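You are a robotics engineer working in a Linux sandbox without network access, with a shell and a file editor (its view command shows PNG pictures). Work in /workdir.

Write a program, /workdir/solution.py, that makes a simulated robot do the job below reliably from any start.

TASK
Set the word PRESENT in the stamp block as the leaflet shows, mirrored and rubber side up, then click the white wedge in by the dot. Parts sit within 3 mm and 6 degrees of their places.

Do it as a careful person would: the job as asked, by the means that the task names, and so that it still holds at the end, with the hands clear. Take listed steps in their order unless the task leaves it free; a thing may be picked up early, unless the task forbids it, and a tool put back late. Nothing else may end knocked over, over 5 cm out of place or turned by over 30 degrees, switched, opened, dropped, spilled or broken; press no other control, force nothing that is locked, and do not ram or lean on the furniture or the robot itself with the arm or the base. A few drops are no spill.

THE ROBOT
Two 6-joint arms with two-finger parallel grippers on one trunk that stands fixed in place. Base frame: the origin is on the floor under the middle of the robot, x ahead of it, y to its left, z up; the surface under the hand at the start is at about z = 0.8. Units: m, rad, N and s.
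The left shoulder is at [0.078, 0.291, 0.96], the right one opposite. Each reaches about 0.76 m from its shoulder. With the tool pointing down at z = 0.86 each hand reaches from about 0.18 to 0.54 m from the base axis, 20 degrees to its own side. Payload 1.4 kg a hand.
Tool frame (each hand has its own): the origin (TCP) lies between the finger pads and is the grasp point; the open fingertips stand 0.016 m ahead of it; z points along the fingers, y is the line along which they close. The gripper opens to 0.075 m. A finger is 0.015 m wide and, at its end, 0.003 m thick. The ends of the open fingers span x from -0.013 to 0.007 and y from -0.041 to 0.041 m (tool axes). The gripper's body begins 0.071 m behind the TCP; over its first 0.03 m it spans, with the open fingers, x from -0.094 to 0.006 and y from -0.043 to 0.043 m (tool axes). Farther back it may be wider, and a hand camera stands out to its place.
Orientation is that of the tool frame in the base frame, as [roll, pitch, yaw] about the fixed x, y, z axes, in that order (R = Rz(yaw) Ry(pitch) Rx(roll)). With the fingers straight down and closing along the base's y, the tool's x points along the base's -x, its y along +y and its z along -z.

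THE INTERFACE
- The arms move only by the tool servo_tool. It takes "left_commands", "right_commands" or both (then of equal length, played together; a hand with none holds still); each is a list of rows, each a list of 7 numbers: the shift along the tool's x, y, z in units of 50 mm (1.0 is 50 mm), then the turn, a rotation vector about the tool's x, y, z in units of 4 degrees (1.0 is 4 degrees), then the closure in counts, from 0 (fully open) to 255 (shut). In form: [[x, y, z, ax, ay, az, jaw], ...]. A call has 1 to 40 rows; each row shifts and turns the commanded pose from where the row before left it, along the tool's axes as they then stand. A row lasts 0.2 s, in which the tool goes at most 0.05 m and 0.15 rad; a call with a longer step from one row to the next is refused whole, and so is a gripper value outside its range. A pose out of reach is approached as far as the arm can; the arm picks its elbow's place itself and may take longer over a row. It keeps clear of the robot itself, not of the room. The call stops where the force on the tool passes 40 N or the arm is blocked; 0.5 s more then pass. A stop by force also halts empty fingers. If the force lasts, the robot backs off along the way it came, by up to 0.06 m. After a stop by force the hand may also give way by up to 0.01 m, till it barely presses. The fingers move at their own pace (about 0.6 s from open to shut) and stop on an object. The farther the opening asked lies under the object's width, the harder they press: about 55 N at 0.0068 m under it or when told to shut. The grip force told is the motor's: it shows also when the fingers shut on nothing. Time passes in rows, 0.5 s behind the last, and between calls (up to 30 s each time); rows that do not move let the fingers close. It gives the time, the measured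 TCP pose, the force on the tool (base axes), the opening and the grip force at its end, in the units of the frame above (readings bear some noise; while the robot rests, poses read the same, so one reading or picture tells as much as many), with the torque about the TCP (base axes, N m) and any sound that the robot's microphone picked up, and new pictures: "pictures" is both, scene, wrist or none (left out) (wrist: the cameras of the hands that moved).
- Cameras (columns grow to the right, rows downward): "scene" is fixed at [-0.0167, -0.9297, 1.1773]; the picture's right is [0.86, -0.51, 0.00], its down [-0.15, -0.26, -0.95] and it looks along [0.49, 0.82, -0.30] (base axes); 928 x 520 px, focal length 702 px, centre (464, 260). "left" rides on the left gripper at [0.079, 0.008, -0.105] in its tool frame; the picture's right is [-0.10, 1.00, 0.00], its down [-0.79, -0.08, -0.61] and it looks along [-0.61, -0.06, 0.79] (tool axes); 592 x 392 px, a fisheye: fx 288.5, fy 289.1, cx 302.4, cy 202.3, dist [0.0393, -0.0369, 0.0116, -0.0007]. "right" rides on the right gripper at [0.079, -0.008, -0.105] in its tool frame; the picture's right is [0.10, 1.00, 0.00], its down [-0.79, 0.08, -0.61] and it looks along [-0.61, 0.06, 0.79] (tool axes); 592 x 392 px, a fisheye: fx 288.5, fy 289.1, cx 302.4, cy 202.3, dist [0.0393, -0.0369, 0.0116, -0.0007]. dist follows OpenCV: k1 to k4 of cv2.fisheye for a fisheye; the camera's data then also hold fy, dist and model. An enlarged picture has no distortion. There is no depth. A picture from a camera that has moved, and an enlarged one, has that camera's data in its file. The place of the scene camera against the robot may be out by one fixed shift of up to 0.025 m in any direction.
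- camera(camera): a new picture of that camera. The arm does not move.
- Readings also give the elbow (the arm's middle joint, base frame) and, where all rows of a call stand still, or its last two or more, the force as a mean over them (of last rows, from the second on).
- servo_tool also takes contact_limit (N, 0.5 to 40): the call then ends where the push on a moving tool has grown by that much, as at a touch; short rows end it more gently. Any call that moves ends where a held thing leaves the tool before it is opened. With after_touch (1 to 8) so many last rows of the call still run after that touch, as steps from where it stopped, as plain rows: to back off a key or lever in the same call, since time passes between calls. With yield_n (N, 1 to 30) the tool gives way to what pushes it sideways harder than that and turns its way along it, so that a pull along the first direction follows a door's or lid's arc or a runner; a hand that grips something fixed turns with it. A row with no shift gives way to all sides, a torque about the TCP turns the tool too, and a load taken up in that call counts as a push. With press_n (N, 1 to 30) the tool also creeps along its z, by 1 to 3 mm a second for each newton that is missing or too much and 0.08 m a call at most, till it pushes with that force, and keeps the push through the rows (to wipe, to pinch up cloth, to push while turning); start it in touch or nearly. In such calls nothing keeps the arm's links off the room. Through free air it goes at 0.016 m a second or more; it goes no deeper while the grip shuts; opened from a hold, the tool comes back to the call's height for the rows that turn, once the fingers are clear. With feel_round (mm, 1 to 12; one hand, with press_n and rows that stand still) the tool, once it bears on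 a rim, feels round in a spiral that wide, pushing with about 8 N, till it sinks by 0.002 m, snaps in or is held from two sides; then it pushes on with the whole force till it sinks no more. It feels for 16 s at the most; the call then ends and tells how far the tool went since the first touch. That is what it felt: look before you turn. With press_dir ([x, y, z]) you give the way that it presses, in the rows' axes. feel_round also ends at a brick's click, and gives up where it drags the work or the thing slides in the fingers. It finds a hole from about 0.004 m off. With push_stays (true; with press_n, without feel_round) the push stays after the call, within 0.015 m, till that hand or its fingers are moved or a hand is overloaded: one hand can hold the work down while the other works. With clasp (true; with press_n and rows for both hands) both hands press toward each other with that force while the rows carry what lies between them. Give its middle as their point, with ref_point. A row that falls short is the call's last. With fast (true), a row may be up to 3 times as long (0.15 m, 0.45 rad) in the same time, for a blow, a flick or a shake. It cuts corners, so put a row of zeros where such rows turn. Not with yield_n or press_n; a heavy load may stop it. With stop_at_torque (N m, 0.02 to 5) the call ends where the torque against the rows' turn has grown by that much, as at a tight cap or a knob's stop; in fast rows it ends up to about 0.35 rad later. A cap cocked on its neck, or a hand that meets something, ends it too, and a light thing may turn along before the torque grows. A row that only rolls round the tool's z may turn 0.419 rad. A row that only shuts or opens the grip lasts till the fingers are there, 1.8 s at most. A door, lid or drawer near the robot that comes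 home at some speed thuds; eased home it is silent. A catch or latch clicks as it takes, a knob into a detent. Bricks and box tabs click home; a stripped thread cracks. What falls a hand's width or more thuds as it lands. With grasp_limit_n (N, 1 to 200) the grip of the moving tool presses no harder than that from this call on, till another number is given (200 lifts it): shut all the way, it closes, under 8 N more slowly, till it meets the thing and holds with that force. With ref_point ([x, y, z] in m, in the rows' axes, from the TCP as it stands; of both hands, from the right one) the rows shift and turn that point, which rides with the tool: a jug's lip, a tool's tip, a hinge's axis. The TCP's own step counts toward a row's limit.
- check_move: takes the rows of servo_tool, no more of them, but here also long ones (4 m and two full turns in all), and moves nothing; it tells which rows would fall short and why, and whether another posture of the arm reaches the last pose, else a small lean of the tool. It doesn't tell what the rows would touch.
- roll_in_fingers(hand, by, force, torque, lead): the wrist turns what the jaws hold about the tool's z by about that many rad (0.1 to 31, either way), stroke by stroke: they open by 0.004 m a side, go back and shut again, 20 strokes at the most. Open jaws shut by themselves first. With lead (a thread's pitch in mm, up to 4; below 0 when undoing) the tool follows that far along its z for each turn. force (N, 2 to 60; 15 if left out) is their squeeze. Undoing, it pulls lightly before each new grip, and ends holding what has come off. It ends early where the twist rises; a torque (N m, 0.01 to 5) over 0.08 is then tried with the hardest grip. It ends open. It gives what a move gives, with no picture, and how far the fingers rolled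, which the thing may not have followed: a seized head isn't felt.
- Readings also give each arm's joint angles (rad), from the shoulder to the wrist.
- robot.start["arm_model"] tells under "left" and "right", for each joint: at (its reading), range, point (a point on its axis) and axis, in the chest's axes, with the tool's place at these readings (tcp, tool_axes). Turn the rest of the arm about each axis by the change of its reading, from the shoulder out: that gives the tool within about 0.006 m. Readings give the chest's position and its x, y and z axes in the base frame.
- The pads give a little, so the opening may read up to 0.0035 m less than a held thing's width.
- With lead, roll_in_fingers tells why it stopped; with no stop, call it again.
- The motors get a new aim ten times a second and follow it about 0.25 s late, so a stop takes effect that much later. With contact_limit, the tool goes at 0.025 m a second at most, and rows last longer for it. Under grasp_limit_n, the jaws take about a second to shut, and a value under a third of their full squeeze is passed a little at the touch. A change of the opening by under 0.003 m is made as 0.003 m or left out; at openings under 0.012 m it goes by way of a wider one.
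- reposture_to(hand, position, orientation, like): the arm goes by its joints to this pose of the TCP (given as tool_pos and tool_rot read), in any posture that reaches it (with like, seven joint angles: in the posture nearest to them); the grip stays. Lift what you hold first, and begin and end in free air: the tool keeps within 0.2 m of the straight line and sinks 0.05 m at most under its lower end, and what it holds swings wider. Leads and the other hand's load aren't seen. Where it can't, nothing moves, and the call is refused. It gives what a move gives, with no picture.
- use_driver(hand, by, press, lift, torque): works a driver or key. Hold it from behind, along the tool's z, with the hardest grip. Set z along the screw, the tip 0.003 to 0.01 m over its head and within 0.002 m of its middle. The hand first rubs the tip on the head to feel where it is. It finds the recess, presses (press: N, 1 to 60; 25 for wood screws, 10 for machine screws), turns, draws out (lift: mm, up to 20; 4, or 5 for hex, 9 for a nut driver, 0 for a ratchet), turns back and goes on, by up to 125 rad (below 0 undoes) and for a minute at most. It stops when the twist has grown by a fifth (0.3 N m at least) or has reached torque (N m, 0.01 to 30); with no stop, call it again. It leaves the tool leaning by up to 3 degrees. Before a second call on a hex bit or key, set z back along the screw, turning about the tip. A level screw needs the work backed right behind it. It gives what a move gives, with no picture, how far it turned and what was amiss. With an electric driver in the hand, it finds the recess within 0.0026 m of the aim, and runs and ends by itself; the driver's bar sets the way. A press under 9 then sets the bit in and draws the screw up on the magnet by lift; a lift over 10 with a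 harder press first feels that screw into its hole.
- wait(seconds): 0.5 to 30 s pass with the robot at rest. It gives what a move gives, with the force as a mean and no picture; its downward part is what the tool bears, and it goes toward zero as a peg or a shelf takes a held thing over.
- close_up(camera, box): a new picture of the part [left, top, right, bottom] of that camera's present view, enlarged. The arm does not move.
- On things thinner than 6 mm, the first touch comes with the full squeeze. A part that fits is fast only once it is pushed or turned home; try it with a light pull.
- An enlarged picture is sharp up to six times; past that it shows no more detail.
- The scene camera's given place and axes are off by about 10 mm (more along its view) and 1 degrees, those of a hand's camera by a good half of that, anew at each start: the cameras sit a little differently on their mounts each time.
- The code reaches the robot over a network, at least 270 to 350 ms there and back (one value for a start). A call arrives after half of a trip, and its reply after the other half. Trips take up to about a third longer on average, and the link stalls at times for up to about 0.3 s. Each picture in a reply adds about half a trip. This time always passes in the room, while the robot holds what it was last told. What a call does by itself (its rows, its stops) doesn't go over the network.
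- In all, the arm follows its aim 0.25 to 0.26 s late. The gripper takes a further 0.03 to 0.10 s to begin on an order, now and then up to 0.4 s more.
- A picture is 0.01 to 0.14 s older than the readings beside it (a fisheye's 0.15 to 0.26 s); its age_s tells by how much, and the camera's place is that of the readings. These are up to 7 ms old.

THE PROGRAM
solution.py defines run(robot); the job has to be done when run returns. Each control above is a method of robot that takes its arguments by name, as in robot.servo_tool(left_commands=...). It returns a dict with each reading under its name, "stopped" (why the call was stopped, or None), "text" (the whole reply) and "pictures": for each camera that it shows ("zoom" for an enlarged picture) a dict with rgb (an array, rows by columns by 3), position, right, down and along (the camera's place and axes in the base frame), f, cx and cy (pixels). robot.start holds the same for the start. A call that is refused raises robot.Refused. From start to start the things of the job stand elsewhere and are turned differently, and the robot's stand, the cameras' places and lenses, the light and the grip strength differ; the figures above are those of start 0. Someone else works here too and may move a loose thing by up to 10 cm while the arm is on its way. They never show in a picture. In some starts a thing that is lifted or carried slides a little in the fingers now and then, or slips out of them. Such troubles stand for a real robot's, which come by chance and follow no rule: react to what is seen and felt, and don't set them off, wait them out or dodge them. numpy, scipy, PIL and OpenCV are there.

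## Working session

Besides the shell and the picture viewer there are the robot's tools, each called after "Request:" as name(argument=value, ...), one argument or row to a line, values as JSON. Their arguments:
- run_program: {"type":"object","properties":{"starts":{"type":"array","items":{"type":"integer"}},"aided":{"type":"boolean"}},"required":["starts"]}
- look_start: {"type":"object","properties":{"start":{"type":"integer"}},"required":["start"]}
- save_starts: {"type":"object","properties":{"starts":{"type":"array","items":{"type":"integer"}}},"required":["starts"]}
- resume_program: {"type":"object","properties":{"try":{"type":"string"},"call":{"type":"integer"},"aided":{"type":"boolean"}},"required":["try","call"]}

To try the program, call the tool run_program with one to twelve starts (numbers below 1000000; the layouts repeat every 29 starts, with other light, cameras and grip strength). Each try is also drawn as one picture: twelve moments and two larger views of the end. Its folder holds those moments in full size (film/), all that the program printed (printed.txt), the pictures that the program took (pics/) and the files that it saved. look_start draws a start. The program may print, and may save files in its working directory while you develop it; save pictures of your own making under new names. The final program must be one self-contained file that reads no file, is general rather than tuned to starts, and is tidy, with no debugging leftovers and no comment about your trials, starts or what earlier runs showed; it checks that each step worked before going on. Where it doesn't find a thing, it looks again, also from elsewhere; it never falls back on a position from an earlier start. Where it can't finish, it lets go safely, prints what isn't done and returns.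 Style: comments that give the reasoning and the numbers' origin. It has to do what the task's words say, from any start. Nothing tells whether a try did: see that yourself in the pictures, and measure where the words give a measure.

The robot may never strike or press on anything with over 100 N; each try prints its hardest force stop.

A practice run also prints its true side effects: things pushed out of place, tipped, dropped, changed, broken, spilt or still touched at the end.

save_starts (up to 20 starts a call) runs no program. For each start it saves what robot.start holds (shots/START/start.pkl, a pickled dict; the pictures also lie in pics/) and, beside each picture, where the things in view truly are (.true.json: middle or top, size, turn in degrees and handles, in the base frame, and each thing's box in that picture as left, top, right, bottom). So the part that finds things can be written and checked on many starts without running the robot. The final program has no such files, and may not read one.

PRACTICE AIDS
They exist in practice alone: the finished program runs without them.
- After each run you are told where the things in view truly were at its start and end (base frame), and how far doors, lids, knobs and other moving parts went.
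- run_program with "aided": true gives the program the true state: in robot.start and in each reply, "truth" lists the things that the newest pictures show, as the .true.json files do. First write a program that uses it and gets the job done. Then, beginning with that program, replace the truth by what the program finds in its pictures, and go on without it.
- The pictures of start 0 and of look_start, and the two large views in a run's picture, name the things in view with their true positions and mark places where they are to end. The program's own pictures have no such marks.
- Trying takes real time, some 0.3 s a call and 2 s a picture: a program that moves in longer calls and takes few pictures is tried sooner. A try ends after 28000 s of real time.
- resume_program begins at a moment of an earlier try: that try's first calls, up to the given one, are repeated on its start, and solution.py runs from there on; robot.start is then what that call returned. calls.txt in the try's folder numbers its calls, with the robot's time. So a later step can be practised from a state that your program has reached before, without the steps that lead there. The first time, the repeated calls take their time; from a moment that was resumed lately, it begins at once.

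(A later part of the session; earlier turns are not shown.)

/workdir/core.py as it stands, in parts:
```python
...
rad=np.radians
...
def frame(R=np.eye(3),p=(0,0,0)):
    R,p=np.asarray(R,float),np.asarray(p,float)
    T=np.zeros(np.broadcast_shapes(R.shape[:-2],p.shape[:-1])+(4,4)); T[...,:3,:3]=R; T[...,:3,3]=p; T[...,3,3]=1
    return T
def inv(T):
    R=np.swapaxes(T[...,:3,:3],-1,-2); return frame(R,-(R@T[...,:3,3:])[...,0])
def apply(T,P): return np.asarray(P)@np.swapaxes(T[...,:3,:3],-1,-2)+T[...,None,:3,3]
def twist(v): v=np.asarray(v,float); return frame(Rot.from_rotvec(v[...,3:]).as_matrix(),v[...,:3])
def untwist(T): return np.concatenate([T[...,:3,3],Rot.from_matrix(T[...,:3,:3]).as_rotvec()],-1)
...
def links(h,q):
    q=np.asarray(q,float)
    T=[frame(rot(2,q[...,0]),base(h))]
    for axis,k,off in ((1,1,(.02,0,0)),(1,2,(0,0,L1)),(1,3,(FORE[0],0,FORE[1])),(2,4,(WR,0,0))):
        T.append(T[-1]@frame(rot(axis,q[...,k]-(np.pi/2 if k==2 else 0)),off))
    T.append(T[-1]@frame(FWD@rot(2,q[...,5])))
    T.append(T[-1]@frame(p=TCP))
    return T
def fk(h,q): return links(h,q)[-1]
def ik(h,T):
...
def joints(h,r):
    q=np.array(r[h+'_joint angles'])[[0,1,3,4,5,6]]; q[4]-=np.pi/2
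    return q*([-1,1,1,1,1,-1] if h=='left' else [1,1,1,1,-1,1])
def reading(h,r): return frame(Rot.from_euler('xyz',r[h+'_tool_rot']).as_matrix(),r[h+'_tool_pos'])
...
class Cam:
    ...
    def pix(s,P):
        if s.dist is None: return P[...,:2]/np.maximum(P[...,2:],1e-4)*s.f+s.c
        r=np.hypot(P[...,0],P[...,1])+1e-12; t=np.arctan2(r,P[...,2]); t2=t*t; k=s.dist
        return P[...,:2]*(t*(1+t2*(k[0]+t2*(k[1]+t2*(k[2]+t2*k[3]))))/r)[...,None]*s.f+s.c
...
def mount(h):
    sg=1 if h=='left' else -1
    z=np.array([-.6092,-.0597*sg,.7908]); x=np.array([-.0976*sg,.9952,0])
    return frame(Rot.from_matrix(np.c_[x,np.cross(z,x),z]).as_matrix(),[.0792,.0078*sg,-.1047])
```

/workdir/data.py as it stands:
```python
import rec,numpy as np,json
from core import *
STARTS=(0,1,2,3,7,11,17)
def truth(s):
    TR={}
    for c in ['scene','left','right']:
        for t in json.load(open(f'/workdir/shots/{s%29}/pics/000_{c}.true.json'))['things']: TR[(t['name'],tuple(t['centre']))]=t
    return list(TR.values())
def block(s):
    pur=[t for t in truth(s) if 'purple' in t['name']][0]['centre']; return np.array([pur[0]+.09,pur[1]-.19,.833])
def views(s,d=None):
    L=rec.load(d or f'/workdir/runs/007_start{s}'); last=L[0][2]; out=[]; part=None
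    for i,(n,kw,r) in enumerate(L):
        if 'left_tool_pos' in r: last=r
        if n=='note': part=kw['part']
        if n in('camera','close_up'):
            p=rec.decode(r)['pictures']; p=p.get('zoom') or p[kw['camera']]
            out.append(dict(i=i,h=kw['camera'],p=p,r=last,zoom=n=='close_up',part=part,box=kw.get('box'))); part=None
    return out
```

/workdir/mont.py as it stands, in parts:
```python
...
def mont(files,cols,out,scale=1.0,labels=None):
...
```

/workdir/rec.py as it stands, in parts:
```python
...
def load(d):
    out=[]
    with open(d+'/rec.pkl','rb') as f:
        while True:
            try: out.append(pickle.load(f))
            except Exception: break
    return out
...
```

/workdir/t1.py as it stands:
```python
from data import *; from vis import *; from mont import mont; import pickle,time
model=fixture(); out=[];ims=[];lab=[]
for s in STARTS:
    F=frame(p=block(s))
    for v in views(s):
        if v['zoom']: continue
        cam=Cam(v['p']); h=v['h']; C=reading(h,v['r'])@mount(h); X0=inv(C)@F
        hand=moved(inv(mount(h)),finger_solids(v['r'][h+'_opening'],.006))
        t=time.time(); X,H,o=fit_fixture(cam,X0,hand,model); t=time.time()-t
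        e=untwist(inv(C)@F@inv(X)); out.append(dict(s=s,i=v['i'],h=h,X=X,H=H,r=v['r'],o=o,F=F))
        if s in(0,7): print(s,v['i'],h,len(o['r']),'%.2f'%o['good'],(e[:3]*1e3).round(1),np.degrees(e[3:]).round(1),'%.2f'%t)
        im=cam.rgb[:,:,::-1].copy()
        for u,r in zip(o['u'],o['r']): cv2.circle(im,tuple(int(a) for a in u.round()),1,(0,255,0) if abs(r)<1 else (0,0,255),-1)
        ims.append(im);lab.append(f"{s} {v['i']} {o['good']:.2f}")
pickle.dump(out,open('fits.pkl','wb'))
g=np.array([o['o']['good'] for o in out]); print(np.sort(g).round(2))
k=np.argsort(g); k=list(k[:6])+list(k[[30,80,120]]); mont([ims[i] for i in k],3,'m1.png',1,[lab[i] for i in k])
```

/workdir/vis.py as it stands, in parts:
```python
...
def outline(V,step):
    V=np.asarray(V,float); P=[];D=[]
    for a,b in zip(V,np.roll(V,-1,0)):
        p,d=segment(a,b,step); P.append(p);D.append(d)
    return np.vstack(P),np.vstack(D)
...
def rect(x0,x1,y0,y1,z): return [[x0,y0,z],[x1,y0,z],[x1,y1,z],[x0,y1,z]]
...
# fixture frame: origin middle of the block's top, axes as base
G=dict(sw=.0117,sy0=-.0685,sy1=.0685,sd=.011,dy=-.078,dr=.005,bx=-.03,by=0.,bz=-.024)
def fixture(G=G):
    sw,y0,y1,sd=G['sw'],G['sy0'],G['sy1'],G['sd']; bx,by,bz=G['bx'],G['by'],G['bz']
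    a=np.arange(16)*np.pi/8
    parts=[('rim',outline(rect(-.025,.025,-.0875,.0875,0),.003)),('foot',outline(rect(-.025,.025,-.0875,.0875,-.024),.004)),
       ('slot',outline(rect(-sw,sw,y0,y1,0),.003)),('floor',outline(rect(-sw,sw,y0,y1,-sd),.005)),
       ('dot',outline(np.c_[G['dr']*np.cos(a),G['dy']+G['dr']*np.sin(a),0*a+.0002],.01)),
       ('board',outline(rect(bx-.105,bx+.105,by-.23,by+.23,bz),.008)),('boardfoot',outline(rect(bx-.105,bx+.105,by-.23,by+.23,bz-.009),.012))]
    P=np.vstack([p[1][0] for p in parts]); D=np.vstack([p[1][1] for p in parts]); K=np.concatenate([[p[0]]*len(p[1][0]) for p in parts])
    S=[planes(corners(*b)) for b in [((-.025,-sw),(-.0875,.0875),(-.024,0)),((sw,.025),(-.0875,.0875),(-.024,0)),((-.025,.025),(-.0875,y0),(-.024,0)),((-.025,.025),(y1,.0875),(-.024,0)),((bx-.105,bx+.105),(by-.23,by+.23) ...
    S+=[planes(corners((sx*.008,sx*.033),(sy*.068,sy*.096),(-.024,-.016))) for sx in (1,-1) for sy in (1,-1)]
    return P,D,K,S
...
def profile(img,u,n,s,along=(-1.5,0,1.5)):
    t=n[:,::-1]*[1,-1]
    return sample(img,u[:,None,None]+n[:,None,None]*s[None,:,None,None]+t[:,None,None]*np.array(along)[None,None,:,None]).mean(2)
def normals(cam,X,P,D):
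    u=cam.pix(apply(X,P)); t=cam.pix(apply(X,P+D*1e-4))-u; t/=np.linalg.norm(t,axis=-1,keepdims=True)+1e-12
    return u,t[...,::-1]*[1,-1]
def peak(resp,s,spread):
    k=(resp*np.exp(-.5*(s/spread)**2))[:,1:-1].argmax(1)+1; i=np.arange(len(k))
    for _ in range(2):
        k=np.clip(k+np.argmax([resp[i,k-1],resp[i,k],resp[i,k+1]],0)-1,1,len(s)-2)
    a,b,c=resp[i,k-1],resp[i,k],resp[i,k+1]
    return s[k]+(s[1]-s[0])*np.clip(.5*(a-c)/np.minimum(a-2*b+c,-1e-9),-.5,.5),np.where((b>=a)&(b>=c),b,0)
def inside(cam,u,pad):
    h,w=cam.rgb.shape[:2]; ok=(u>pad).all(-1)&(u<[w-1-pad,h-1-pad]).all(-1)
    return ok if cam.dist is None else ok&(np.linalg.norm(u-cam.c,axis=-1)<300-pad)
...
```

View /workdir/m1.png

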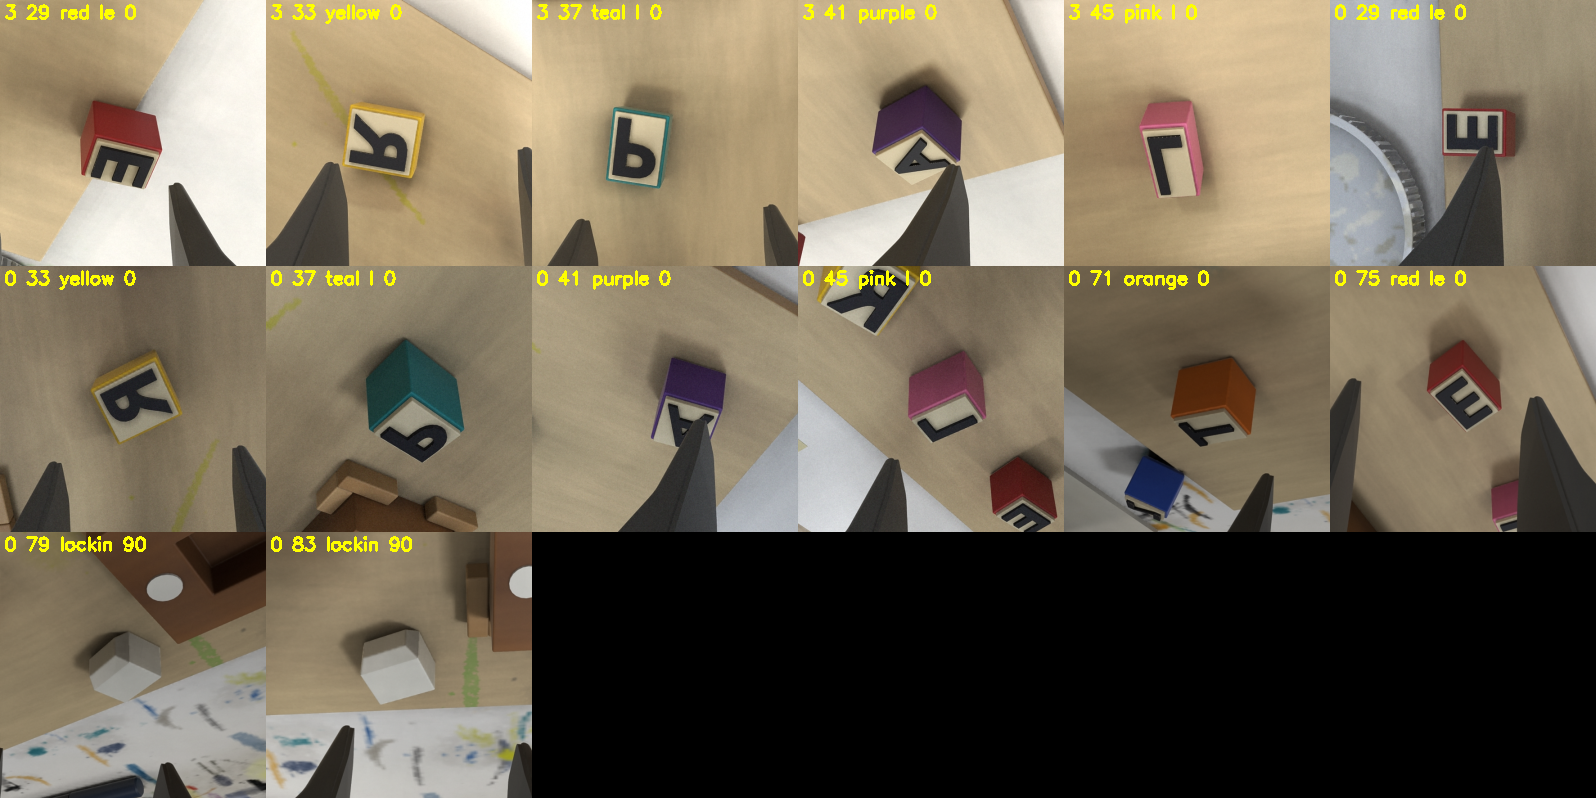

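View /workdir/m2.png

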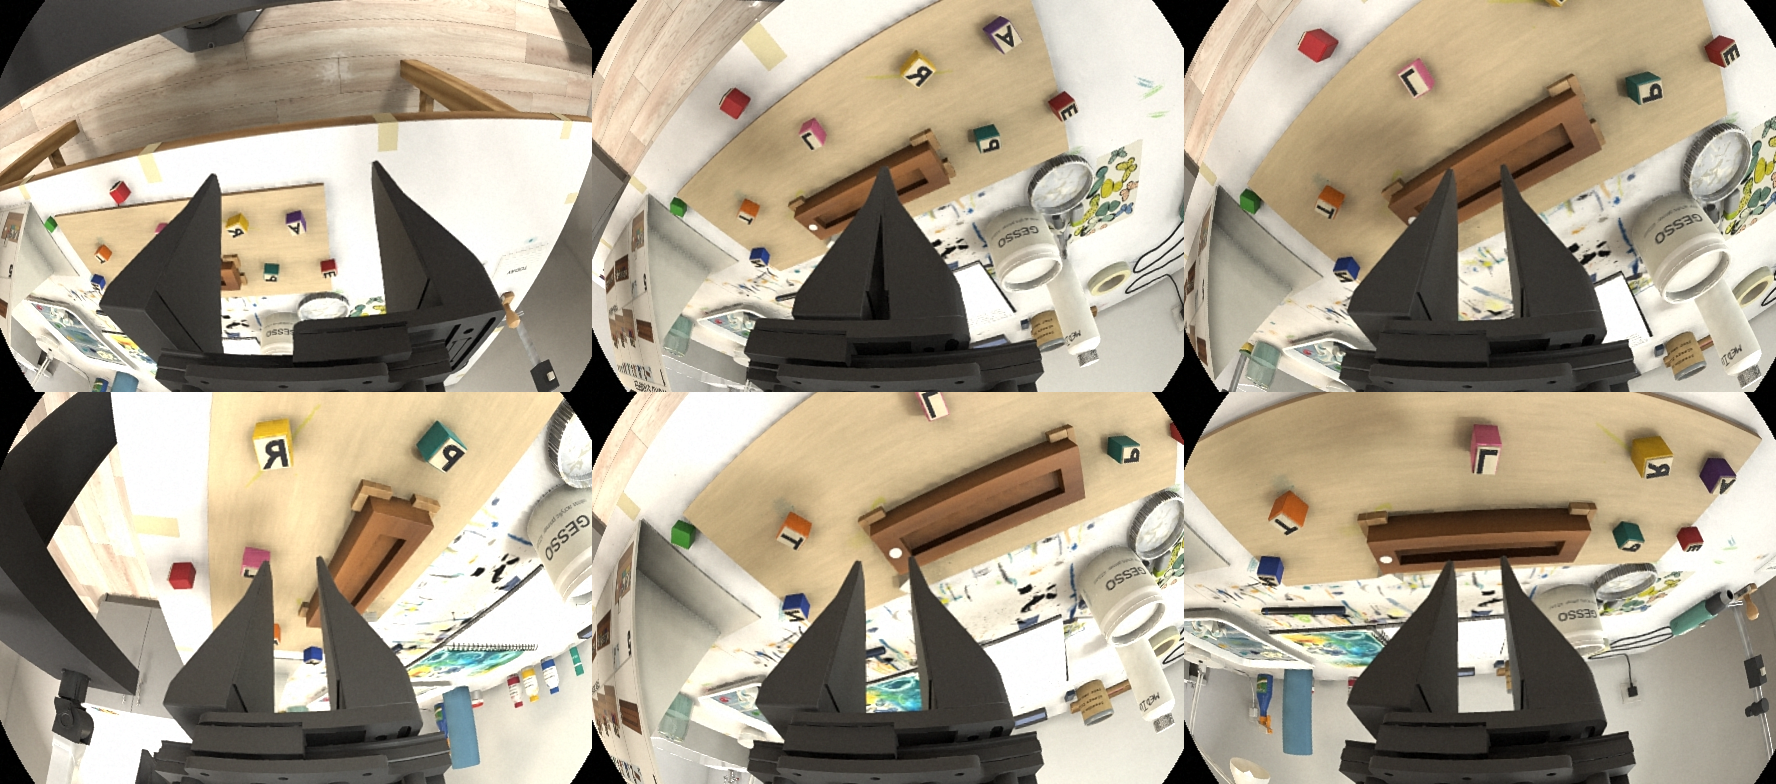

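```bash
cd /workdir; cat > t3.py <<'E'
from data import *; from vis import *; import pickle
from scipy.optimize import least_squares
fits=pickle.load(open('fits.pkl','rb')); F={(f['s'],f['i']):f for f in fits}
# per edge residual in mm along model directions: regress residual against edge displacement
P,D,K,S=fixture()
acc={}
for f in fits:
    o=f['o']; X=f['X']
    if o['good']<.75: continue
    p=P[o['ok']];d=D[o['ok']];k=K[o['ok']]
    cam=CAM if 'CAM' in globals() else None
    if cam is None: CAM=cam=Cam(views(0)[0]['p'])
    outw=np.cross(d,[0,0,1]); u=cam.pix(apply(X,p))
    a=np.einsum('ij,ij->i',cam.pix(apply(X,p+outw*1e-4))-u,o['n'])*10
    b=np.einsum('ij,ij->i',cam.pix(apply(X,p+[0,0,1e-4]))-u,o['n'])*10
    for kk,ow,aa,bb,r,w in zip(k,outw,a,b,o['r'],o['w']):
        acc.setdefault((kk,tuple(ow[:2].round().astype(int)) if kk!='dot' else ()),[]).append((aa,bb,r,w))
for k,v in sorted(acc.items()):
    v=np.array(v); v=v[v[:,3]>.3]
    s=least_squares(lambda x:v[:,:2]@x-v[:,2],[0,0],loss='cauchy',f_scale=.4)
    print(k,len(v),'out %.2f up %.2f'%tuple(s.x),'mad %.2f'%np.median(np.abs(s.fun)))
E
python3 t3.py
cat > t4.py <<'E'
import rec; from core import *
L=rec.load('runs/007_start9'); h='left'
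cmd=None
for n,kw,r in L:
    if n=='reposture_to': cmd=frame(Rot.from_euler('xyz',kw['orientation']).as_matrix(),kw['position'])
    if n=='servo_tool' and 'refused' not in r:
        for row in kw['left_commands']: cmd=cmd@twist(np.r_[np.array(row[:3])*.05,rad(np.array(row[3:6])*4)])
        T=reading(h,r); print(len(kw['left_commands']),((T[:3,3]-cmd[:3,3])*1e3).round(1),((ik(h,T)-ik(h,cmd))*1e3).round(0),r['left_force'])
E
python3 t4.py
```

```text
(np.str_('board'), (np.int64(-1), np.int64(0))) 5073 out 0.09 up -0.15 mad 0.20
(np.str_('board'), (np.int64(0), np.int64(-1))) 2319 out 0.08 up 0.02 mad 0.18
(np.str_('board'), (np.int64(0), np.int64(1))) 1959 out 0.08 up -0.01 mad 0.12
(np.str_('board'), (np.int64(1), np.int64(0))) 5516 out 0.01 up 0.01 mad 0.16
(np.str_('boardfoot'), (np.int64(-1), np.int64(0))) 2289 out 0.11 up 1.62 mad 0.28
(np.str_('boardfoot'), (np.int64(0), np.int64(-1))) 77 out -0.20 up -0.78 mad 0.32
(np.str_('boardfoot'), (np.int64(0), np.int64(1))) 77 out -0.30 up 1.84 mad 0.30
(np.str_('dot'), ()) 1815 out 0.28 up 0.68 mad 0.20
(np.str_('floor'), (np.int64(-1), np.int64(0))) 61 out 0.39 up -0.56 mad 0.23
(np.str_('floor'), (np.int64(0), np.int64(-1))) 229 out 0.36 up 1.86 mad 0.24
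(np.str_('floor'), (np.int64(0), np.int64(1))) 181 out -0.09 up 2.02 mad 0.31
(np.str_('floor'), (np.int64(1), np.int64(0))) 2505 out -0.46 up 2.04 mad 0.17
(np.str_('foot'), (np.int64(-1), np.int64(0))) 3882 out -0.02 up 0.94 mad 0.15
(np.str_('foot'), (np.int64(0), np.int64(-1))) 106 out 0.06 up 0.73 mad 0.18
(np.str_('foot'), (np.int64(0), np.int64(1))) 114 out -0.07 up 0.81 mad 0.16
(np.str_('foot'), (np.int64(1), np.int64(0))) 2 out 0.28 up 2.99 mad 0.20
(np.str_('rim'), (np.int64(-1), np.int64(0))) 6189 out -0.11 up -0.24 mad 0.11
(np.str_('rim'), (np.int64(0), np.int64(-1))) 1919 out -0.03 up -0.04 mad 0.12
(np.str_('rim'), (np.int64(0), np.int64(1))) 1764 out 0.01 up 0.01 mad 0.13
(np.str_('rim'), (np.int64(1), np.int64(0))) 5279 out 0.09 up -0.18 mad 0.10
(np.str_('slot'), (np.int64(-1), np.int64(0))) 4003 out 0.20 up 0.56 mad 0.25
(np.str_('slot'), (np.int64(0), np.int64(-1))) 855 out 0.10 up 0.04 mad 0.18
(np.str_('slot'), (np.int64(0), np.int64(1))) 816 out 0.17 up 0.05 mad 0.21
(np.str_('slot'), (np.int64(1), np.int64(0))) 4174 out -0.21 up -0.35 mad 0.12
10 [-1.2  1.9  1.3] [ 2. -6.  3.  5.  6.  1.] [-6.1, 0.2, -1.1]
1 [-1.4  2.2  3.3] [  2. -11.   2.   9.   7.   2.] [1.3, -0.1, -0.7]
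1 [-1.7 -1.4 -9.5] [-6. 23. -2. -0.  7. -7.] [7.3, -1.9, -0.5]
1 [ 0.6 -2.3  6.5] [ -7. -21.   7.  -8.   8.  -7.] [-5.6, 0.4, -0.3]
1 [-1.7 -2.7  2.9] [ -8. -14.  11.  -5.   6. -10.] [-5.7, 0.1, -0.6]
1 [0.5 3.1 0.3] [  4. -10.  13. -10.   8.   2.] [-6.7, 1.8, -0.2]
1 [-3.9 -2.7 -9.2] [-10.  22.  -1.   6.   6.  -9.] [1.3, -1.2, 0.6]
1 [-2.1  1.9 -2.5] [1. 4. 1. 8. 7. 4.] [1.4, 0.0, -0.8]
1 [ 0.  -0.5 -9.6] [-4. 23. -4. -5.  7. -3.] [3.3, 0.3, -0.7]
1 [0.2 0.8 1.1] [ -0. -17.  21. -20.   7.   1.] [-5.1, 0.9, -0.8]
1 [-0.8 -2.3  2.8] [ -7. -18.  17. -15.   7.  -6.] [-8.3, 0.5, -0.8]
1 [-0.5  0.5  0.8] [-2. -2. -3.  5.  7.  4.] [5.5, -0.1, -0.2]
1 [-1.   0.7 -2.3] [-1. -1.  9. -5.  7. -0.] [-1.2, -0.4, -0.9]
1 [  0.   -1.6 -10.3] [ -6.  23.   0. -11.   6.  -5.] [2.0, -0.9, -1.6]
1 [-1.6  1.7 -8.3] [ 1. 21. -3.  4.  7.  4.] [5.0, -0.2, 0.0]
6 [-2.   0.3 -2.7] [-1.  1.  9. -2.  1. -1.] [-4.5, 0.8, -0.9]
6 [0.3 0.3 1.6] [ 0. -6.  3. -2.  1. -1.] [-6.8, 1.1, -0.9]
6 [-0.1  0.6 -4.1] [ 0. 15. -9.  7.  2.  3.] [-1.0, 0.0, -1.0]
6 [-0.6  0.6 -2.1] [ 0.  3.  2. -1.  3.  3.] [-2.7, 1.5, -0.1]
6 [-0.2  2.2 -0.4] [ 5. -4. 10. -6. -2.  3.] [-4.6, 0.5, -0.8]
6 [-1.6 -0.6 -0.3] [-3. -6. 12. -6.  2. -2.] [-1.5, 0.7, -0.7]
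6 [ 0.2  0.5 -5. ] [ 1. 15. -6.  2.  2. -0.] [-1.0, 0.4, -1.0]
6 [-1.8  0.5 -3.4] [-0.  4.  6. -1.  2.  1.] [-1.2, 0.2, -0.3]
6 [-1.8 -0.1 -2.6] [-1.  4.  4.  0.  2.  2.] [0.8, 0.0, 0.4]
6 [ 1.1  1.  -3. ] [ 2. 12. -8.  2.  1.  3.] [4.0, -0.3, 0.8]
6 [-0.  0.  3.] [-0. -9.  2.  0.  1.  1.] [2.8, -0.6, -0.6]
6 [-1.7  0.8 -0.7] [ 1. -3.  8.  0.  1.  1.] [-3.4, -0.3, 0.3]
6 [ 1.2 -0.2  1.7] [-0. -2. -4. -1.  1. -0.] [6.1, 0.3, 0.6]
6 [-2.1  0.8 -8.1] [ 1. 19.  2.  2. -2.  3.] [2.4, -0.5, -1.2]
```

```bash
cd /workdir; python3 - <<'E'
import re
s=open('vis.py').read()
s=s.replace("G=dict(sw=.0117,sy0=-.0685,sy1=.0685,sd=.011,dy=-.078,dr=.005,","G=dict(sw=.0116,sy0=-.0686,sy1=.0686,sd=.009,dy=-.078,dr=.0052,")
s=s.replace("('foot',outline(rect(-.025,.025,-.0875,.0875,-.024),.004))","('foot',outline(rect(-.025,.025,-.0875,.0875,-.023),.004))").replace("0*a+.0002","0*a+.0008").replace("by+.23,bz-.009),.012)","by+.23,bz-.0075),.012)")
open('vis.py','w').write(s)
E
python3 t1.py | tail -12; python3 t3.py
cat > t5.py <<'E'
from data import *; from vis import *; import pickle
from scipy.optimize import least_squares
fits=pickle.load(open('fits.pkl','rb'))
def grav(h,q):
    T=links(h,q); out=np.zeros(6); ax=[2,1,1,1,2,2]
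    ms=[(1,(0,0,.13),1.2),(2,(.12,0,.05),.9),(3,(.05,0,.04),.45),(5,(0,0,.07),.8)]
    for k,c,m in ms:
        p=apply(T[k],[c])[0]
        for j in range(k+1): out[j]+=np.cross(p-T[j][:3,3],[0,0,-9.81*m])@T[j][:3,ax[j]]
    return out
for s in STARTS:
  for h in ('left','right'):
    F=[f for f in fits if f['s']==s and f['h']==h and f['o']['good']>.7]
    Q=np.array([joints(h,f['r']) for f in F]); R=np.array([reading(h,f['r']) for f in F]); g=np.array([grav(h,q) for q in Q]); Qi=ik(h,R)
    X=np.array([f['X'] for f in F]); W=F[0]['F']; Lh=np.array([np.linalg.cholesky(np.linalg.inv(np.linalg.inv(f['H'])+np.diag([2e-4]*3+[1e-3]*3)**2)).T for f in F])
    def err(x,mode):
        C=twist(x[18:24])@fk(h,Qi+x[:6]+g*x[6:12]*(mode>0))@mount(h)@twist(x[12:18]); return untwist(inv(C)@W@inv(X))
    out=[]
    for mode in (0,1):
        sig=np.r_[[.04]*6,[.01]*6,[.005]*3,[.01]*3,[.003]*3,[.003]*3]
        r=least_squares(lambda x:np.r_[np.einsum('ijk,ik->ij',Lh,err(x,mode)).ravel(),x/sig],np.zeros(24))
        e=err(r.x,mode); 
        et=np.array([untwist(mount(h)@twist(a)@inv(mount(h))) for a in e])
        out.append('%.1fmm %.2fdeg'%(1e3*np.sqrt((et[:,:3]**2).sum(1).mean()),np.degrees(np.sqrt((et[:,3:]**2).sum(1).mean()))))
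    print(s,h[0],len(F),out,'off',(r.x[:6]*1e3).round(),'sag',(r.x[7:11]*1e3).round(1),'mnt',(r.x[12:18]*1e3).round(),'base',(r.x[18:]*1e3).round(), 'q-qi',np.abs(Q-Qi).max().round(3))
E
python3 t5.py
```

```text
7 47 right 80 0.94 [ 4.3 -4.3  3.1] [ 0.   0.1 -1.6] 0.02
7 51 right 428 0.95 [-0.2 -3.9  2.6] [ 1.1  0.7 -0.7] 0.03
7 55 right 346 0.98 [ 2.8 -2.4  3.1] [ 1.   0.5 -1. ] 0.03
7 59 right 327 0.93 [ 3.4 -1.5  2.2] [ 0.8  0.7 -0.5] 0.03
7 63 right 333 0.96 [ 2.9 -0.6  3. ] [0.8 1.2 0.1] 0.03
7 67 right 452 0.88 [ 1.3 -4.5 -0.6] [ 1.3  0.7 -0.4] 0.03
[0.81 0.83 0.85 0.86 0.86 0.87 0.87 0.88 0.89 0.89 0.89 0.89 0.89 0.89 0.9  0.9  0.9  0.9  0.9  0.9  0.9  0.9  0.9  0.9  0.9  0.91 0.91 0.91 0.91 0.91 0.91 0.91 0.91
 0.91 0.91 0.91 0.91 0.91 0.92 0.92 0.92 0.92 0.92 0.92 0.92 0.92 0.92 0.92 0.93 0.93 0.93 0.93 0.93 0.93 0.93 0.93 0.93 0.93 0.93 0.93 0.93 0.93 0.93 0.93 0.93 0.93
 0.93 0.93 0.93 0.93 0.93 0.94 0.94 0.94 0.94 0.94 0.94 0.94 0.94 0.94 0.94 0.94 0.94 0.94 0.94 0.94 0.94 0.94 0.94 0.94 0.94 0.94 0.94 0.94 0.95 0.95 0.95 0.95 0.95
 0.95 0.95 0.95 0.95 0.95 0.95 0.95 0.95 0.95 0.95 0.95 0.95 0.95 0.95 0.95 0.95 0.95 0.95 0.96 0.96 0.96 0.96 0.96 0.96 0.96 0.96 0.96 0.96 0.96 0.96 0.96 0.96 0.96
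 0.96 0.96 0.96 0.96 0.97 0.97 0.97 0.97 0.97 0.97 0.97 0.97 0.97 0.97 0.97 0.97 0.97 0.97 0.97 0.97 0.97 0.97 0.97 0.97 0.98 0.98 0.98 0.98 0.98 0.98 0.98 0.98 0.98
 0.98 0.98 0.99 0.99 0.99 0.99 0.99 0.99 0.99 1.   1.  ]
(np.str_('board'), (np.int64(-1), np.int64(0))) 5132 out 0.03 up -0.07 mad 0.18
(np.str_('board'), (np.int64(0), np.int64(-1))) 2337 out 0.07 up 0.01 mad 0.18
(np.str_('board'), (np.int64(0), np.int64(1))) 1988 out 0.07 up -0.03 mad 0.13
(np.str_('board'), (np.int64(1), np.int64(0))) 5552 out -0.04 up 0.14 mad 0.16
(np.str_('boardfoot'), (np.int64(-1), np.int64(0))) 2322 out 0.01 up 0.39 mad 0.22
(np.str_('boardfoot'), (np.int64(0), np.int64(-1))) 76 out 0.08 up 4.89 mad 0.29
(np.str_('boardfoot'), (np.int64(0), np.int64(1))) 88 out -0.07 up 0.48 mad 0.34
(np.str_('dot'), ()) 1843 out 0.08 up 0.18 mad 0.18
(np.str_('floor'), (np.int64(-1), np.int64(0))) 82 out 0.22 up -1.13 mad 0.18
(np.str_('floor'), (np.int64(0), np.int64(-1))) 256 out 0.21 up -0.09 mad 0.21
(np.str_('floor'), (np.int64(0), np.int64(1))) 210 out 0.28 up -0.34 mad 0.36
(np.str_('floor'), (np.int64(1), np.int64(0))) 2542 out -0.26 up 0.03 mad 0.15
(np.str_('foot'), (np.int64(-1), np.int64(0))) 3931 out -0.10 up 0.02 mad 0.12
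(np.str_('foot'), (np.int64(0), np.int64(-1))) 106 out 0.06 up -0.04 mad 0.15
(np.str_('foot'), (np.int64(0), np.int64(1))) 123 out -0.05 up -0.08 mad 0.16
(np.str_('foot'), (np.int64(1), np.int64(0))) 2 out -61420.35 up -668804.79 mad 0.00
(np.str_('rim'), (np.int64(-1), np.int64(0))) 6271 out -0.17 up -0.17 mad 0.10
(np.str_('rim'), (np.int64(0), np.int64(-1))) 1950 out -0.07 up 0.01 mad 0.12
(np.str_('rim'), (np.int64(0), np.int64(1))) 1775 out 0.01 up 0.02 mad 0.13
(np.str_('rim'), (np.int64(1), np.int64(0))) 5353 out 0.13 up -0.13 mad 0.09
(np.str_('slot'), (np.int64(-1), np.int64(0))) 4054 out 0.26 up 0.65 mad 0.24
(np.str_('slot'), (np.int64(0), np.int64(-1))) 868 out -0.02 up 0.09 mad 0.17
(np.str_('slot'), (np.int64(0), np.int64(1))) 817 out 0.10 up 0.07 mad 0.19
(np.str_('slot'), (np.int64(1), np.int64(0))) 4237 out -0.07 up -0.30 mad 0.12
0 l 14 ['1.0mm 0.27deg', '0.9mm 0.28deg'] off [  8. -32.  12. -15. -21.   7.] sag [1.6 3.2 5.9 9.4] mnt [-1.  5. -0.  1. -5. -3.] base [ 6.  3. -4.  4. -4. -1.] q-qi 0.003
0 r 13 ['1.7mm 0.33deg', '2.1mm 0.38deg'] off [  6. -19.   9. -26. -14.   7.] sag [ 1.7 -2.2 19.2 12.2] mnt [-1.  2. -4. -8. -2. -0.] base [  4.  -1.  -5.  -1. -11.   1.] q-qi 0.004
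1 l 14 ['1.5mm 0.39deg', '1.5mm 0.37deg'] off [  8.  -6.  31.  37.   0. -33.] sag [ 1.2 -4.8 27.1 23.3] mnt [-1. -4.  7. -3. -2. -3.] base [15.  3.  2.  4. -6. -4.] q-qi 0.005
1 r 14 ['1.3mm 0.34deg', '1.2mm 0.32deg'] off [  1. -16.  43. -27.  -3.  -1.] sag [ 1.3 -5.9 14.3  6. ] mnt [ 6.  0.  3. -7. -2. -5.] base [  9.  -4.  -3.  -5. -12.   2.] q-qi 0.006
2 l 14 ['5.4mm 0.78deg', '4.6mm 0.70deg'] off [  15.   41. -126. -103.  -39.   27.] sag [-4.9 40.9 25.8 29.1] mnt [ 5. -7.  3. -8. 11.  7.] base [ 10.  11.   3.  16. -23.  -2.] q-qi 0.003
2 r 13 ['1.8mm 0.43deg', '1.8mm 0.42deg'] off [ -5. -22.  28. -17.  11. -43.] sag [ 1.3 -0.5  9.  15.5] mnt [ 0.  1.  6. -7.  1. -3.] base [ 6. -1.  0. -2. -4.  2.] q-qi 0.004
3 l 14 ['2.0mm 0.44deg', '1.8mm 0.37deg'] off [ -3. -27.  17.  20.  23.  15.] sag [ 1.2  0.2 20.1 17.4] mnt [ 5.  1.  8.  9.  2. -0.] base [ 9. -1. -1.  2. -1. -3.] q-qi 0.003
3 r 2 ['1.9mm 0.13deg', '2.1mm 0.26deg'] off [  7.  -8.   8. -28. -36. -49.] sag [ 1.1  2.2 -2.5 -0.3] mnt [ 1.  1.  3. -6.  2. -3.] base [-0.  2.  0. -2. -2.  0.] q-qi 0.007
7 l 2 ['7.9mm 0.79deg', '7.0mm 0.30deg'] off [ 18.   1.  -8.  49. -23.  79.] sag [ 2.9 -2.1  4.9 -0.3] mnt [-0.  2. -3. -4. -3.  4.] base [ 0.  1.  0. -0. -1.  0.] q-qi 0.013
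7 r 18 ['2.1mm 0.36deg', '2.2mm 0.42deg'] off [ -7. -18.  39.  13.   9. -11.] sag [ 1.2 -4.3 15.  11.5] mnt [ 5. -5.  3. -8.  1. -3.] base [13. -2. -2. -3. -6.  4.] q-qi 0.007
11 l 14 ['2.2mm 0.66deg', '1.9mm 0.68deg'] off [ 16. -41.  38.  -3. -46. -43.] sag [ 2.6 -2.2 15.1 -0.7] mnt [  1.   0. -13.   2.   4.  -1.] base [ 14.   7.  -7.   4. -10.  -4.] q-qi 0.014
11 r 14 ['2.5mm 0.73deg', '2.3mm 0.77deg'] off [ -1. -30.  25. -31.   2.  65.] sag [ 2.4 -2.3 11.5  8. ] mnt [ 1. -0. -6. -4. -0.  5.] base [ 2. -2. -2. -0. -6.  0.] q-qi 0.004
17 l 14 ['1.7mm 0.49deg', '1.6mm 0.42deg'] off [  4. -25.  24.  34.  23. -53.] sag [ 1.4 -0.7 23.7 19.2] mnt [ -8.  -2. -13.  -9.   7.   6.] base [13.  1. -2.  2. -1. -4.] q-qi 0.005
17 r 16 ['1.4mm 0.29deg', '1.3mm 0.30deg'] off [  3.  -1.  33. -24.  -6. -32.] sag [ 0.8 -8.  12.1  1.4] mnt [-3.  3.  5. -1.  5.  4.] base [ 3. -1. -3. -2. -8.  1.] q-qi 0.002
```

```bash
cd /workdir; cat > t2.py <<'E'
from data import *; from mont import mont
ims=[];lab=[]
for s in (0,1,11):
  V=views(s)
  for h in ('left','right'):
    z=[v for v in V if v['h']==h and v['zoom']][:2]
    for v in z: ims.append(v['p']['rgb'][:,:,::-1]); lab.append(f"{s} {h} {v['r'][h+'_opening']}")
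mont(ims,4,'m1.png',.7,lab)
E
python3 t2.py
```

```text
(no output)
```

View /workdir/m1.png

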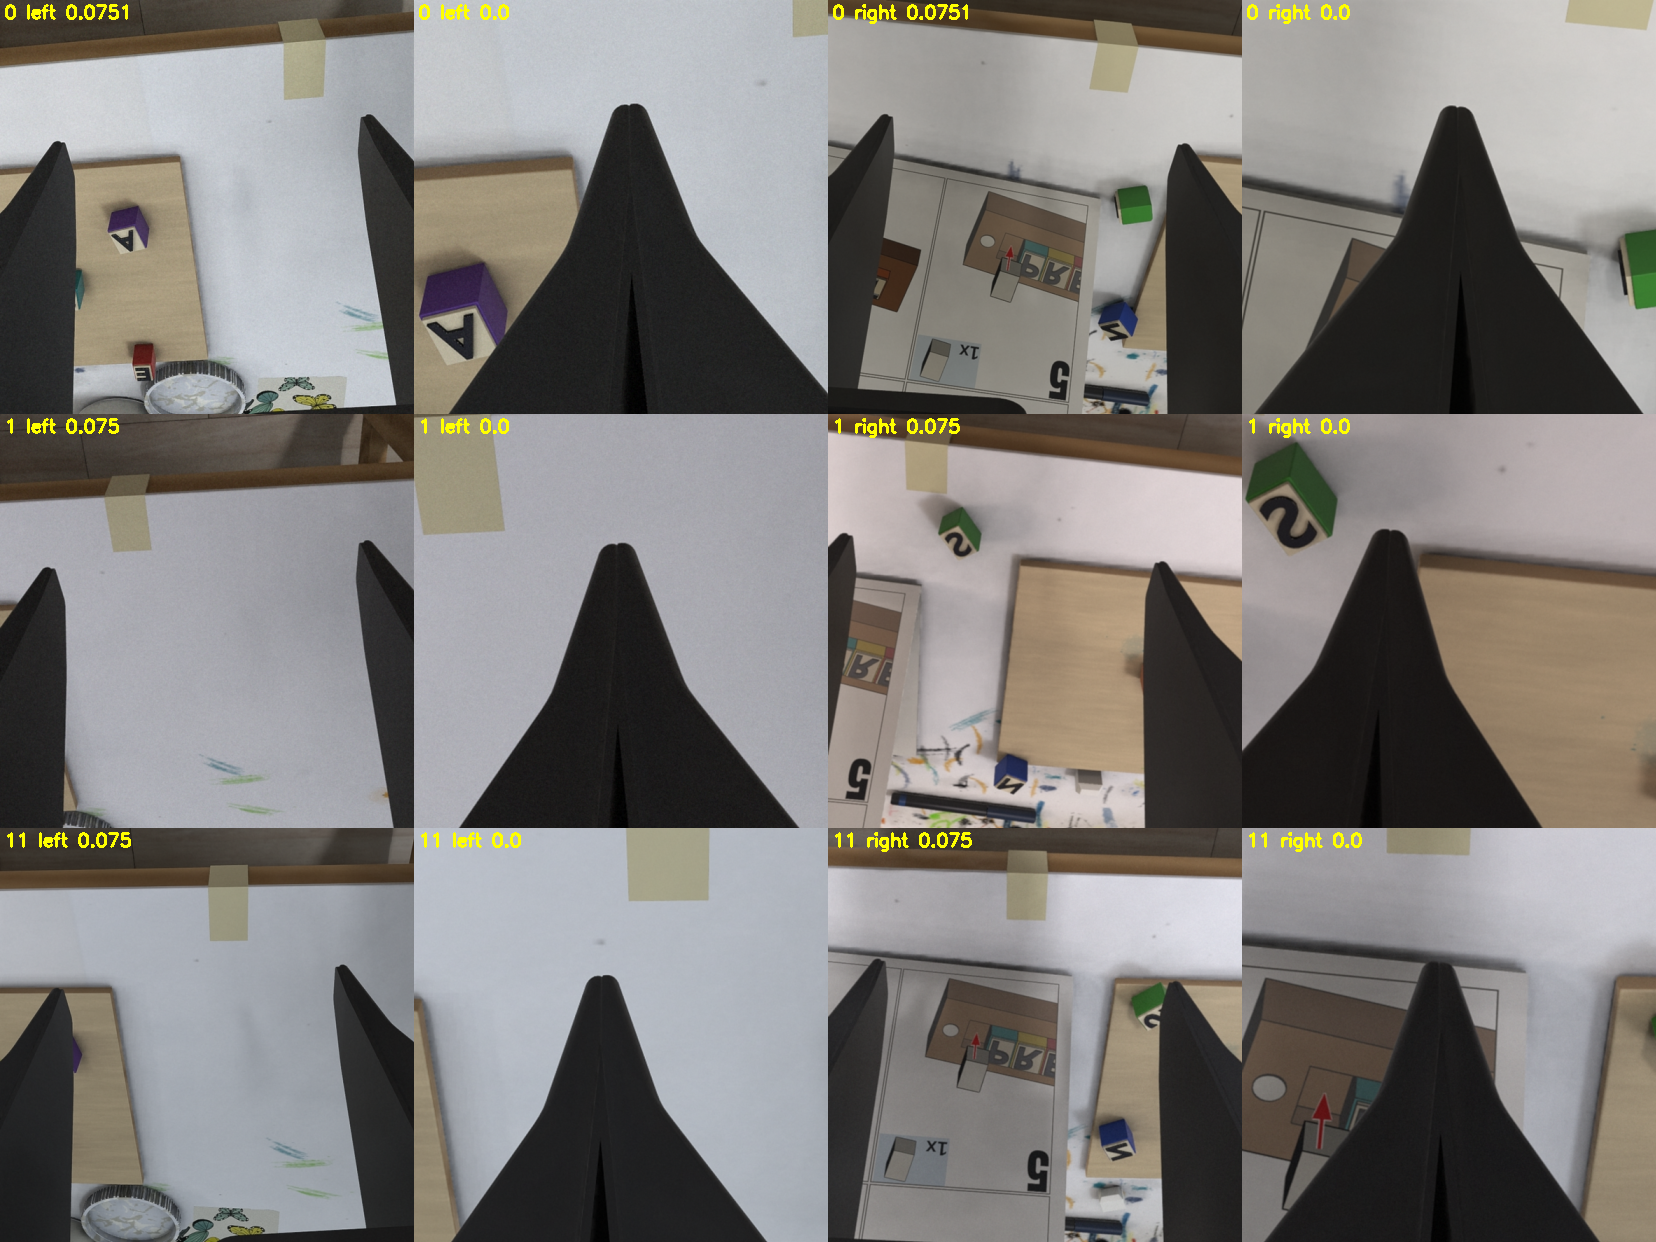

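```bash
cd /workdir; cat > t6.py <<'E'
from data import *; from vis import *; from mont import mont; import pickle
from scipy.optimize import least_squares
from scipy.ndimage import map_coordinates
obs=[]
for s in STARTS:
  V=views(s)
  for h in ('left','right'):
    z=[v for v in V if v['h']==h and v['zoom']][:2]+[v for v in V if v['h']==h and not v['zoom']][:1]+[v for v in V if v['h']==h and v['part']][:4]
    for v in z:
        cam=Cam(v['p']); g=cv2.GaussianBlur(cam.rgb,(0,0),1.0).max(2).astype(np.float32)
        obs.append(dict(k=(s,h),h=h,cam=cam,o=v['r'][h+'_opening']/2,I=np.sqrt(cv2.GaussianBlur(cam.rgb,(0,0),1.).astype(np.float32).mean(2)+4),full=not v['zoom'],part=v['part']))
keys=sorted({o['k'] for o in obs})
def verts(p):
    A2=[p[0],p[1],-.045];A1=[p[2],p[3],p[4]];A0=[p[5],p[6],.016];B0=[p[5],0,.016];C0=[p[7],0,p[8]];C1=[p[9],0,-.018]
    return np.array([A2,A1,A0,B0,C0,C1])
p=np.array([.006,.02,.006,.0075,-.01,.006,.002,-.005,.016,-.033])
SEG=[(0,1,.1,.9,12),(1,2,.1,.9,12),(2,3,.3,.7,2),(3,4,.3,.8,4),(4,5,.15,.9,12)]
def pts(p,o):
    V=verts(p);P=[];D=[];K=[]
    for sg in (1,-1):
        W=(V+[0,o,0])*[1,sg,1]
        for k,(a,b,t0,t1,n) in enumerate(SEG):
            t=np.linspace(t0,t1,n)[:,None]; P.append(W[a]+t*(W[b]-W[a])); D.append(np.tile((W[b]-W[a])/np.linalg.norm(W[b]-W[a])*sg,(n,1))); K+=[k]*n
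    return np.vstack(P),np.vstack(D),np.array(K)
m=np.zeros((len(keys),6))
for it,reach in enumerate((14,14,10,6,4,2,1.5,1,1)):
    M=[]
    for o in obs:
        if it<4 and o['part']: continue
        cam=o['cam']; sc=cam.f[0]/289; X=inv(mount(o['h'])@twist(m[keys.index(o['k'])])); P,D,K=pts(p,o['o'])
        u,n=normals(cam,X,P,D); ok=inside(cam,u,4)
        if o['o']<.025: ok&=K<3
        if reach>4: ok&=(K!=2)&(K!=3) if reach>6 else ok
        s=np.linspace(-1,1,61)*(reach+1)*sc; pr=profile(o['I'],u,n,s)
        if 'sgn' not in globals(): sgn=None
        resp=(pr[:,2:]-pr[:,:-2])*(+1 if it<0 else 1)
        c=cam.pix(apply(X,np.c_[0*P[:,0]-.005,np.sign(P[:,1]+1e-9*D[:,0])*(o['o']+.006),0*P[:,0]-.02])); 
        if sgn is None: sgn=np.sign(np.median(np.einsum('ij,ij->i',u-c,n)))
        d,st=peak(resp*sgn,s[1:-1],reach*sc); ok&=st>.02*reach
        M.append((o,ok,(u+n*d[:,None])[ok],n[ok],sc))
    def res(x,sep=False):
        p=x[:10];m=x[10:].reshape(-1,6);R=[]
        for o,ok,u,n,sc in M:
            X=inv(mount(o['h'])@twist(m[keys.index(o['k'])])); R.append(np.einsum('ij,ij->i',o['cam'].pix(apply(X,pts(p,o['o'])[0][ok]))-u,n)/sc)
        if sep: return R
        r=np.concatenate(R); c=max(reach/6,.15)
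        return np.r_[np.sign(r)*np.sqrt(np.log1p((r/c)**2))*.5,(m/[.005,.005,.008,.01,.01,.01]).ravel(),(p-p0)/ps]
    p0=np.array([.006,.02,.006,.0075,-.01,.006,.002,-.005,.016,-.033]); ps=np.array([.002,.005,.002,.003,.005,.0003,.001,.002,.001,.004])*(1 if it>2 else .2)
    r=least_squares(res,np.r_[p,m.ravel()],x_scale=1e-3,max_nfev=8); p=r.x[:10]; m=r.x[10:].reshape(-1,6)
    R=np.concatenate(res(r.x,True)); print(it,len(R),np.median(np.abs(R)).round(3),(p*1e3).round(2))
for k,a in zip(keys,m): print(k,(a*1e3).round(1))
print(m.mean(0)*1e3, m.std(0)*1e3)
pickle.dump((p,dict(zip(keys,m))),open('mounts.pkl','wb'))
ims=[]
for o in [o for o in obs if o['k'] in((0,'left'),(11,'right'))]:
    cam=o['cam']; X=inv(mount(o['h'])@twist(m[keys.index(o['k'])])); im=cam.rgb[:,:,::-1].copy()
    if o['full']: continue
    for u in cam.pix(apply(X,pts(p,o['o'])[0])): cv2.circle(im,tuple(int(a*16) for a in u),24,(0,0,255),-1,cv2.LINE_AA,4)
    ims.append(im)
mont(ims[:3]+ims[6:9],3,'m1.png',.9)
E
time python3 t6.py
```

```text
0 2026 0.425 [  6.24  20.23   6.26   6.38 -11.15   6.     1.81  -5.26  16.05 -33.28]
1 2115 0.392 [  6.31  20.23   6.25   6.25 -11.48   6.     1.79  -5.3   16.06 -33.35]
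2 2147 0.305 [  6.38  20.     6.38   6.19 -12.     6.     1.71  -5.49  16.1  -33.4 ]
3 2539 0.234 [  7.34  19.84   7.25   6.23 -12.34   5.99   1.91  -6.81  17.8  -32.97]
4 3074 0.295 [  7.57  19.65   7.48   6.24 -12.57   5.97   2.26  -6.81  17.57 -32.39]
5 3061 0.256 [  7.66  19.62   7.61   6.15 -12.61   5.97   2.38  -6.77  17.48 -32.19]
6 3053 0.218 [  7.95  19.42   7.97   6.11 -13.13   5.94   2.62  -6.71  16.63 -31.44]
7 3036 0.176 [  8.16  19.28   8.15   6.09 -13.4    5.93   2.77  -6.64  16.11 -31.03]
8 3034 0.168 [  8.2   19.23   8.2    6.09 -13.52   5.93   2.8   -6.66  15.9  -30.92]
(0, 'left') [-2.9  2.7  1.1 -0.6  0.4 -1.5]
(0, 'right') [ -1.7   2.4  -3.7  -4.7   3.2 -13.6]
(1, 'left') [-2.2 -0.   5.1  5.8  6.1 -2.5]
(1, 'right') [ 6.   0.7  4.  -1.1  3.2 -5.6]
(2, 'left') [ 2.3 -4.9  3.6  8.  10.5  1. ]
(2, 'right') [ 0.1  1.6  7.9 -4.4 -1.3 -2.9]
(3, 'left') [ 2.4  2.3  7.   9.2 12.8 -9.7]
(3, 'right') [  0.5  -2.5   9.5  -5.2   1.5 -12.8]
(7, 'left') [-1.9 -2.9 -4.9  6.2  9.6  6.5]
(7, 'right') [ 5.3 -4.   3.7 -4.9 -0.7  0.1]
(11, 'left') [ -1.   -0.6 -10.7   4.3   9.5  -3.7]
(11, 'right') [ 1.  -0.1 -4.7  0.7 -2.8  6.7]
(17, 'left') [ -7.8  -0.1 -12.8  -0.1   4.4  10.8]
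(17, 'right') [-3.2  2.   7.9  0.5  6.5 -7.2]
[-0.2057 -0.2323  0.92    0.9787  4.4997 -2.4681] [3.4559 2.3905 6.8663 4.7849 4.6762 6.9571]
real	2m10.574s
user	2m17.971s
sys	0m0.280s
```

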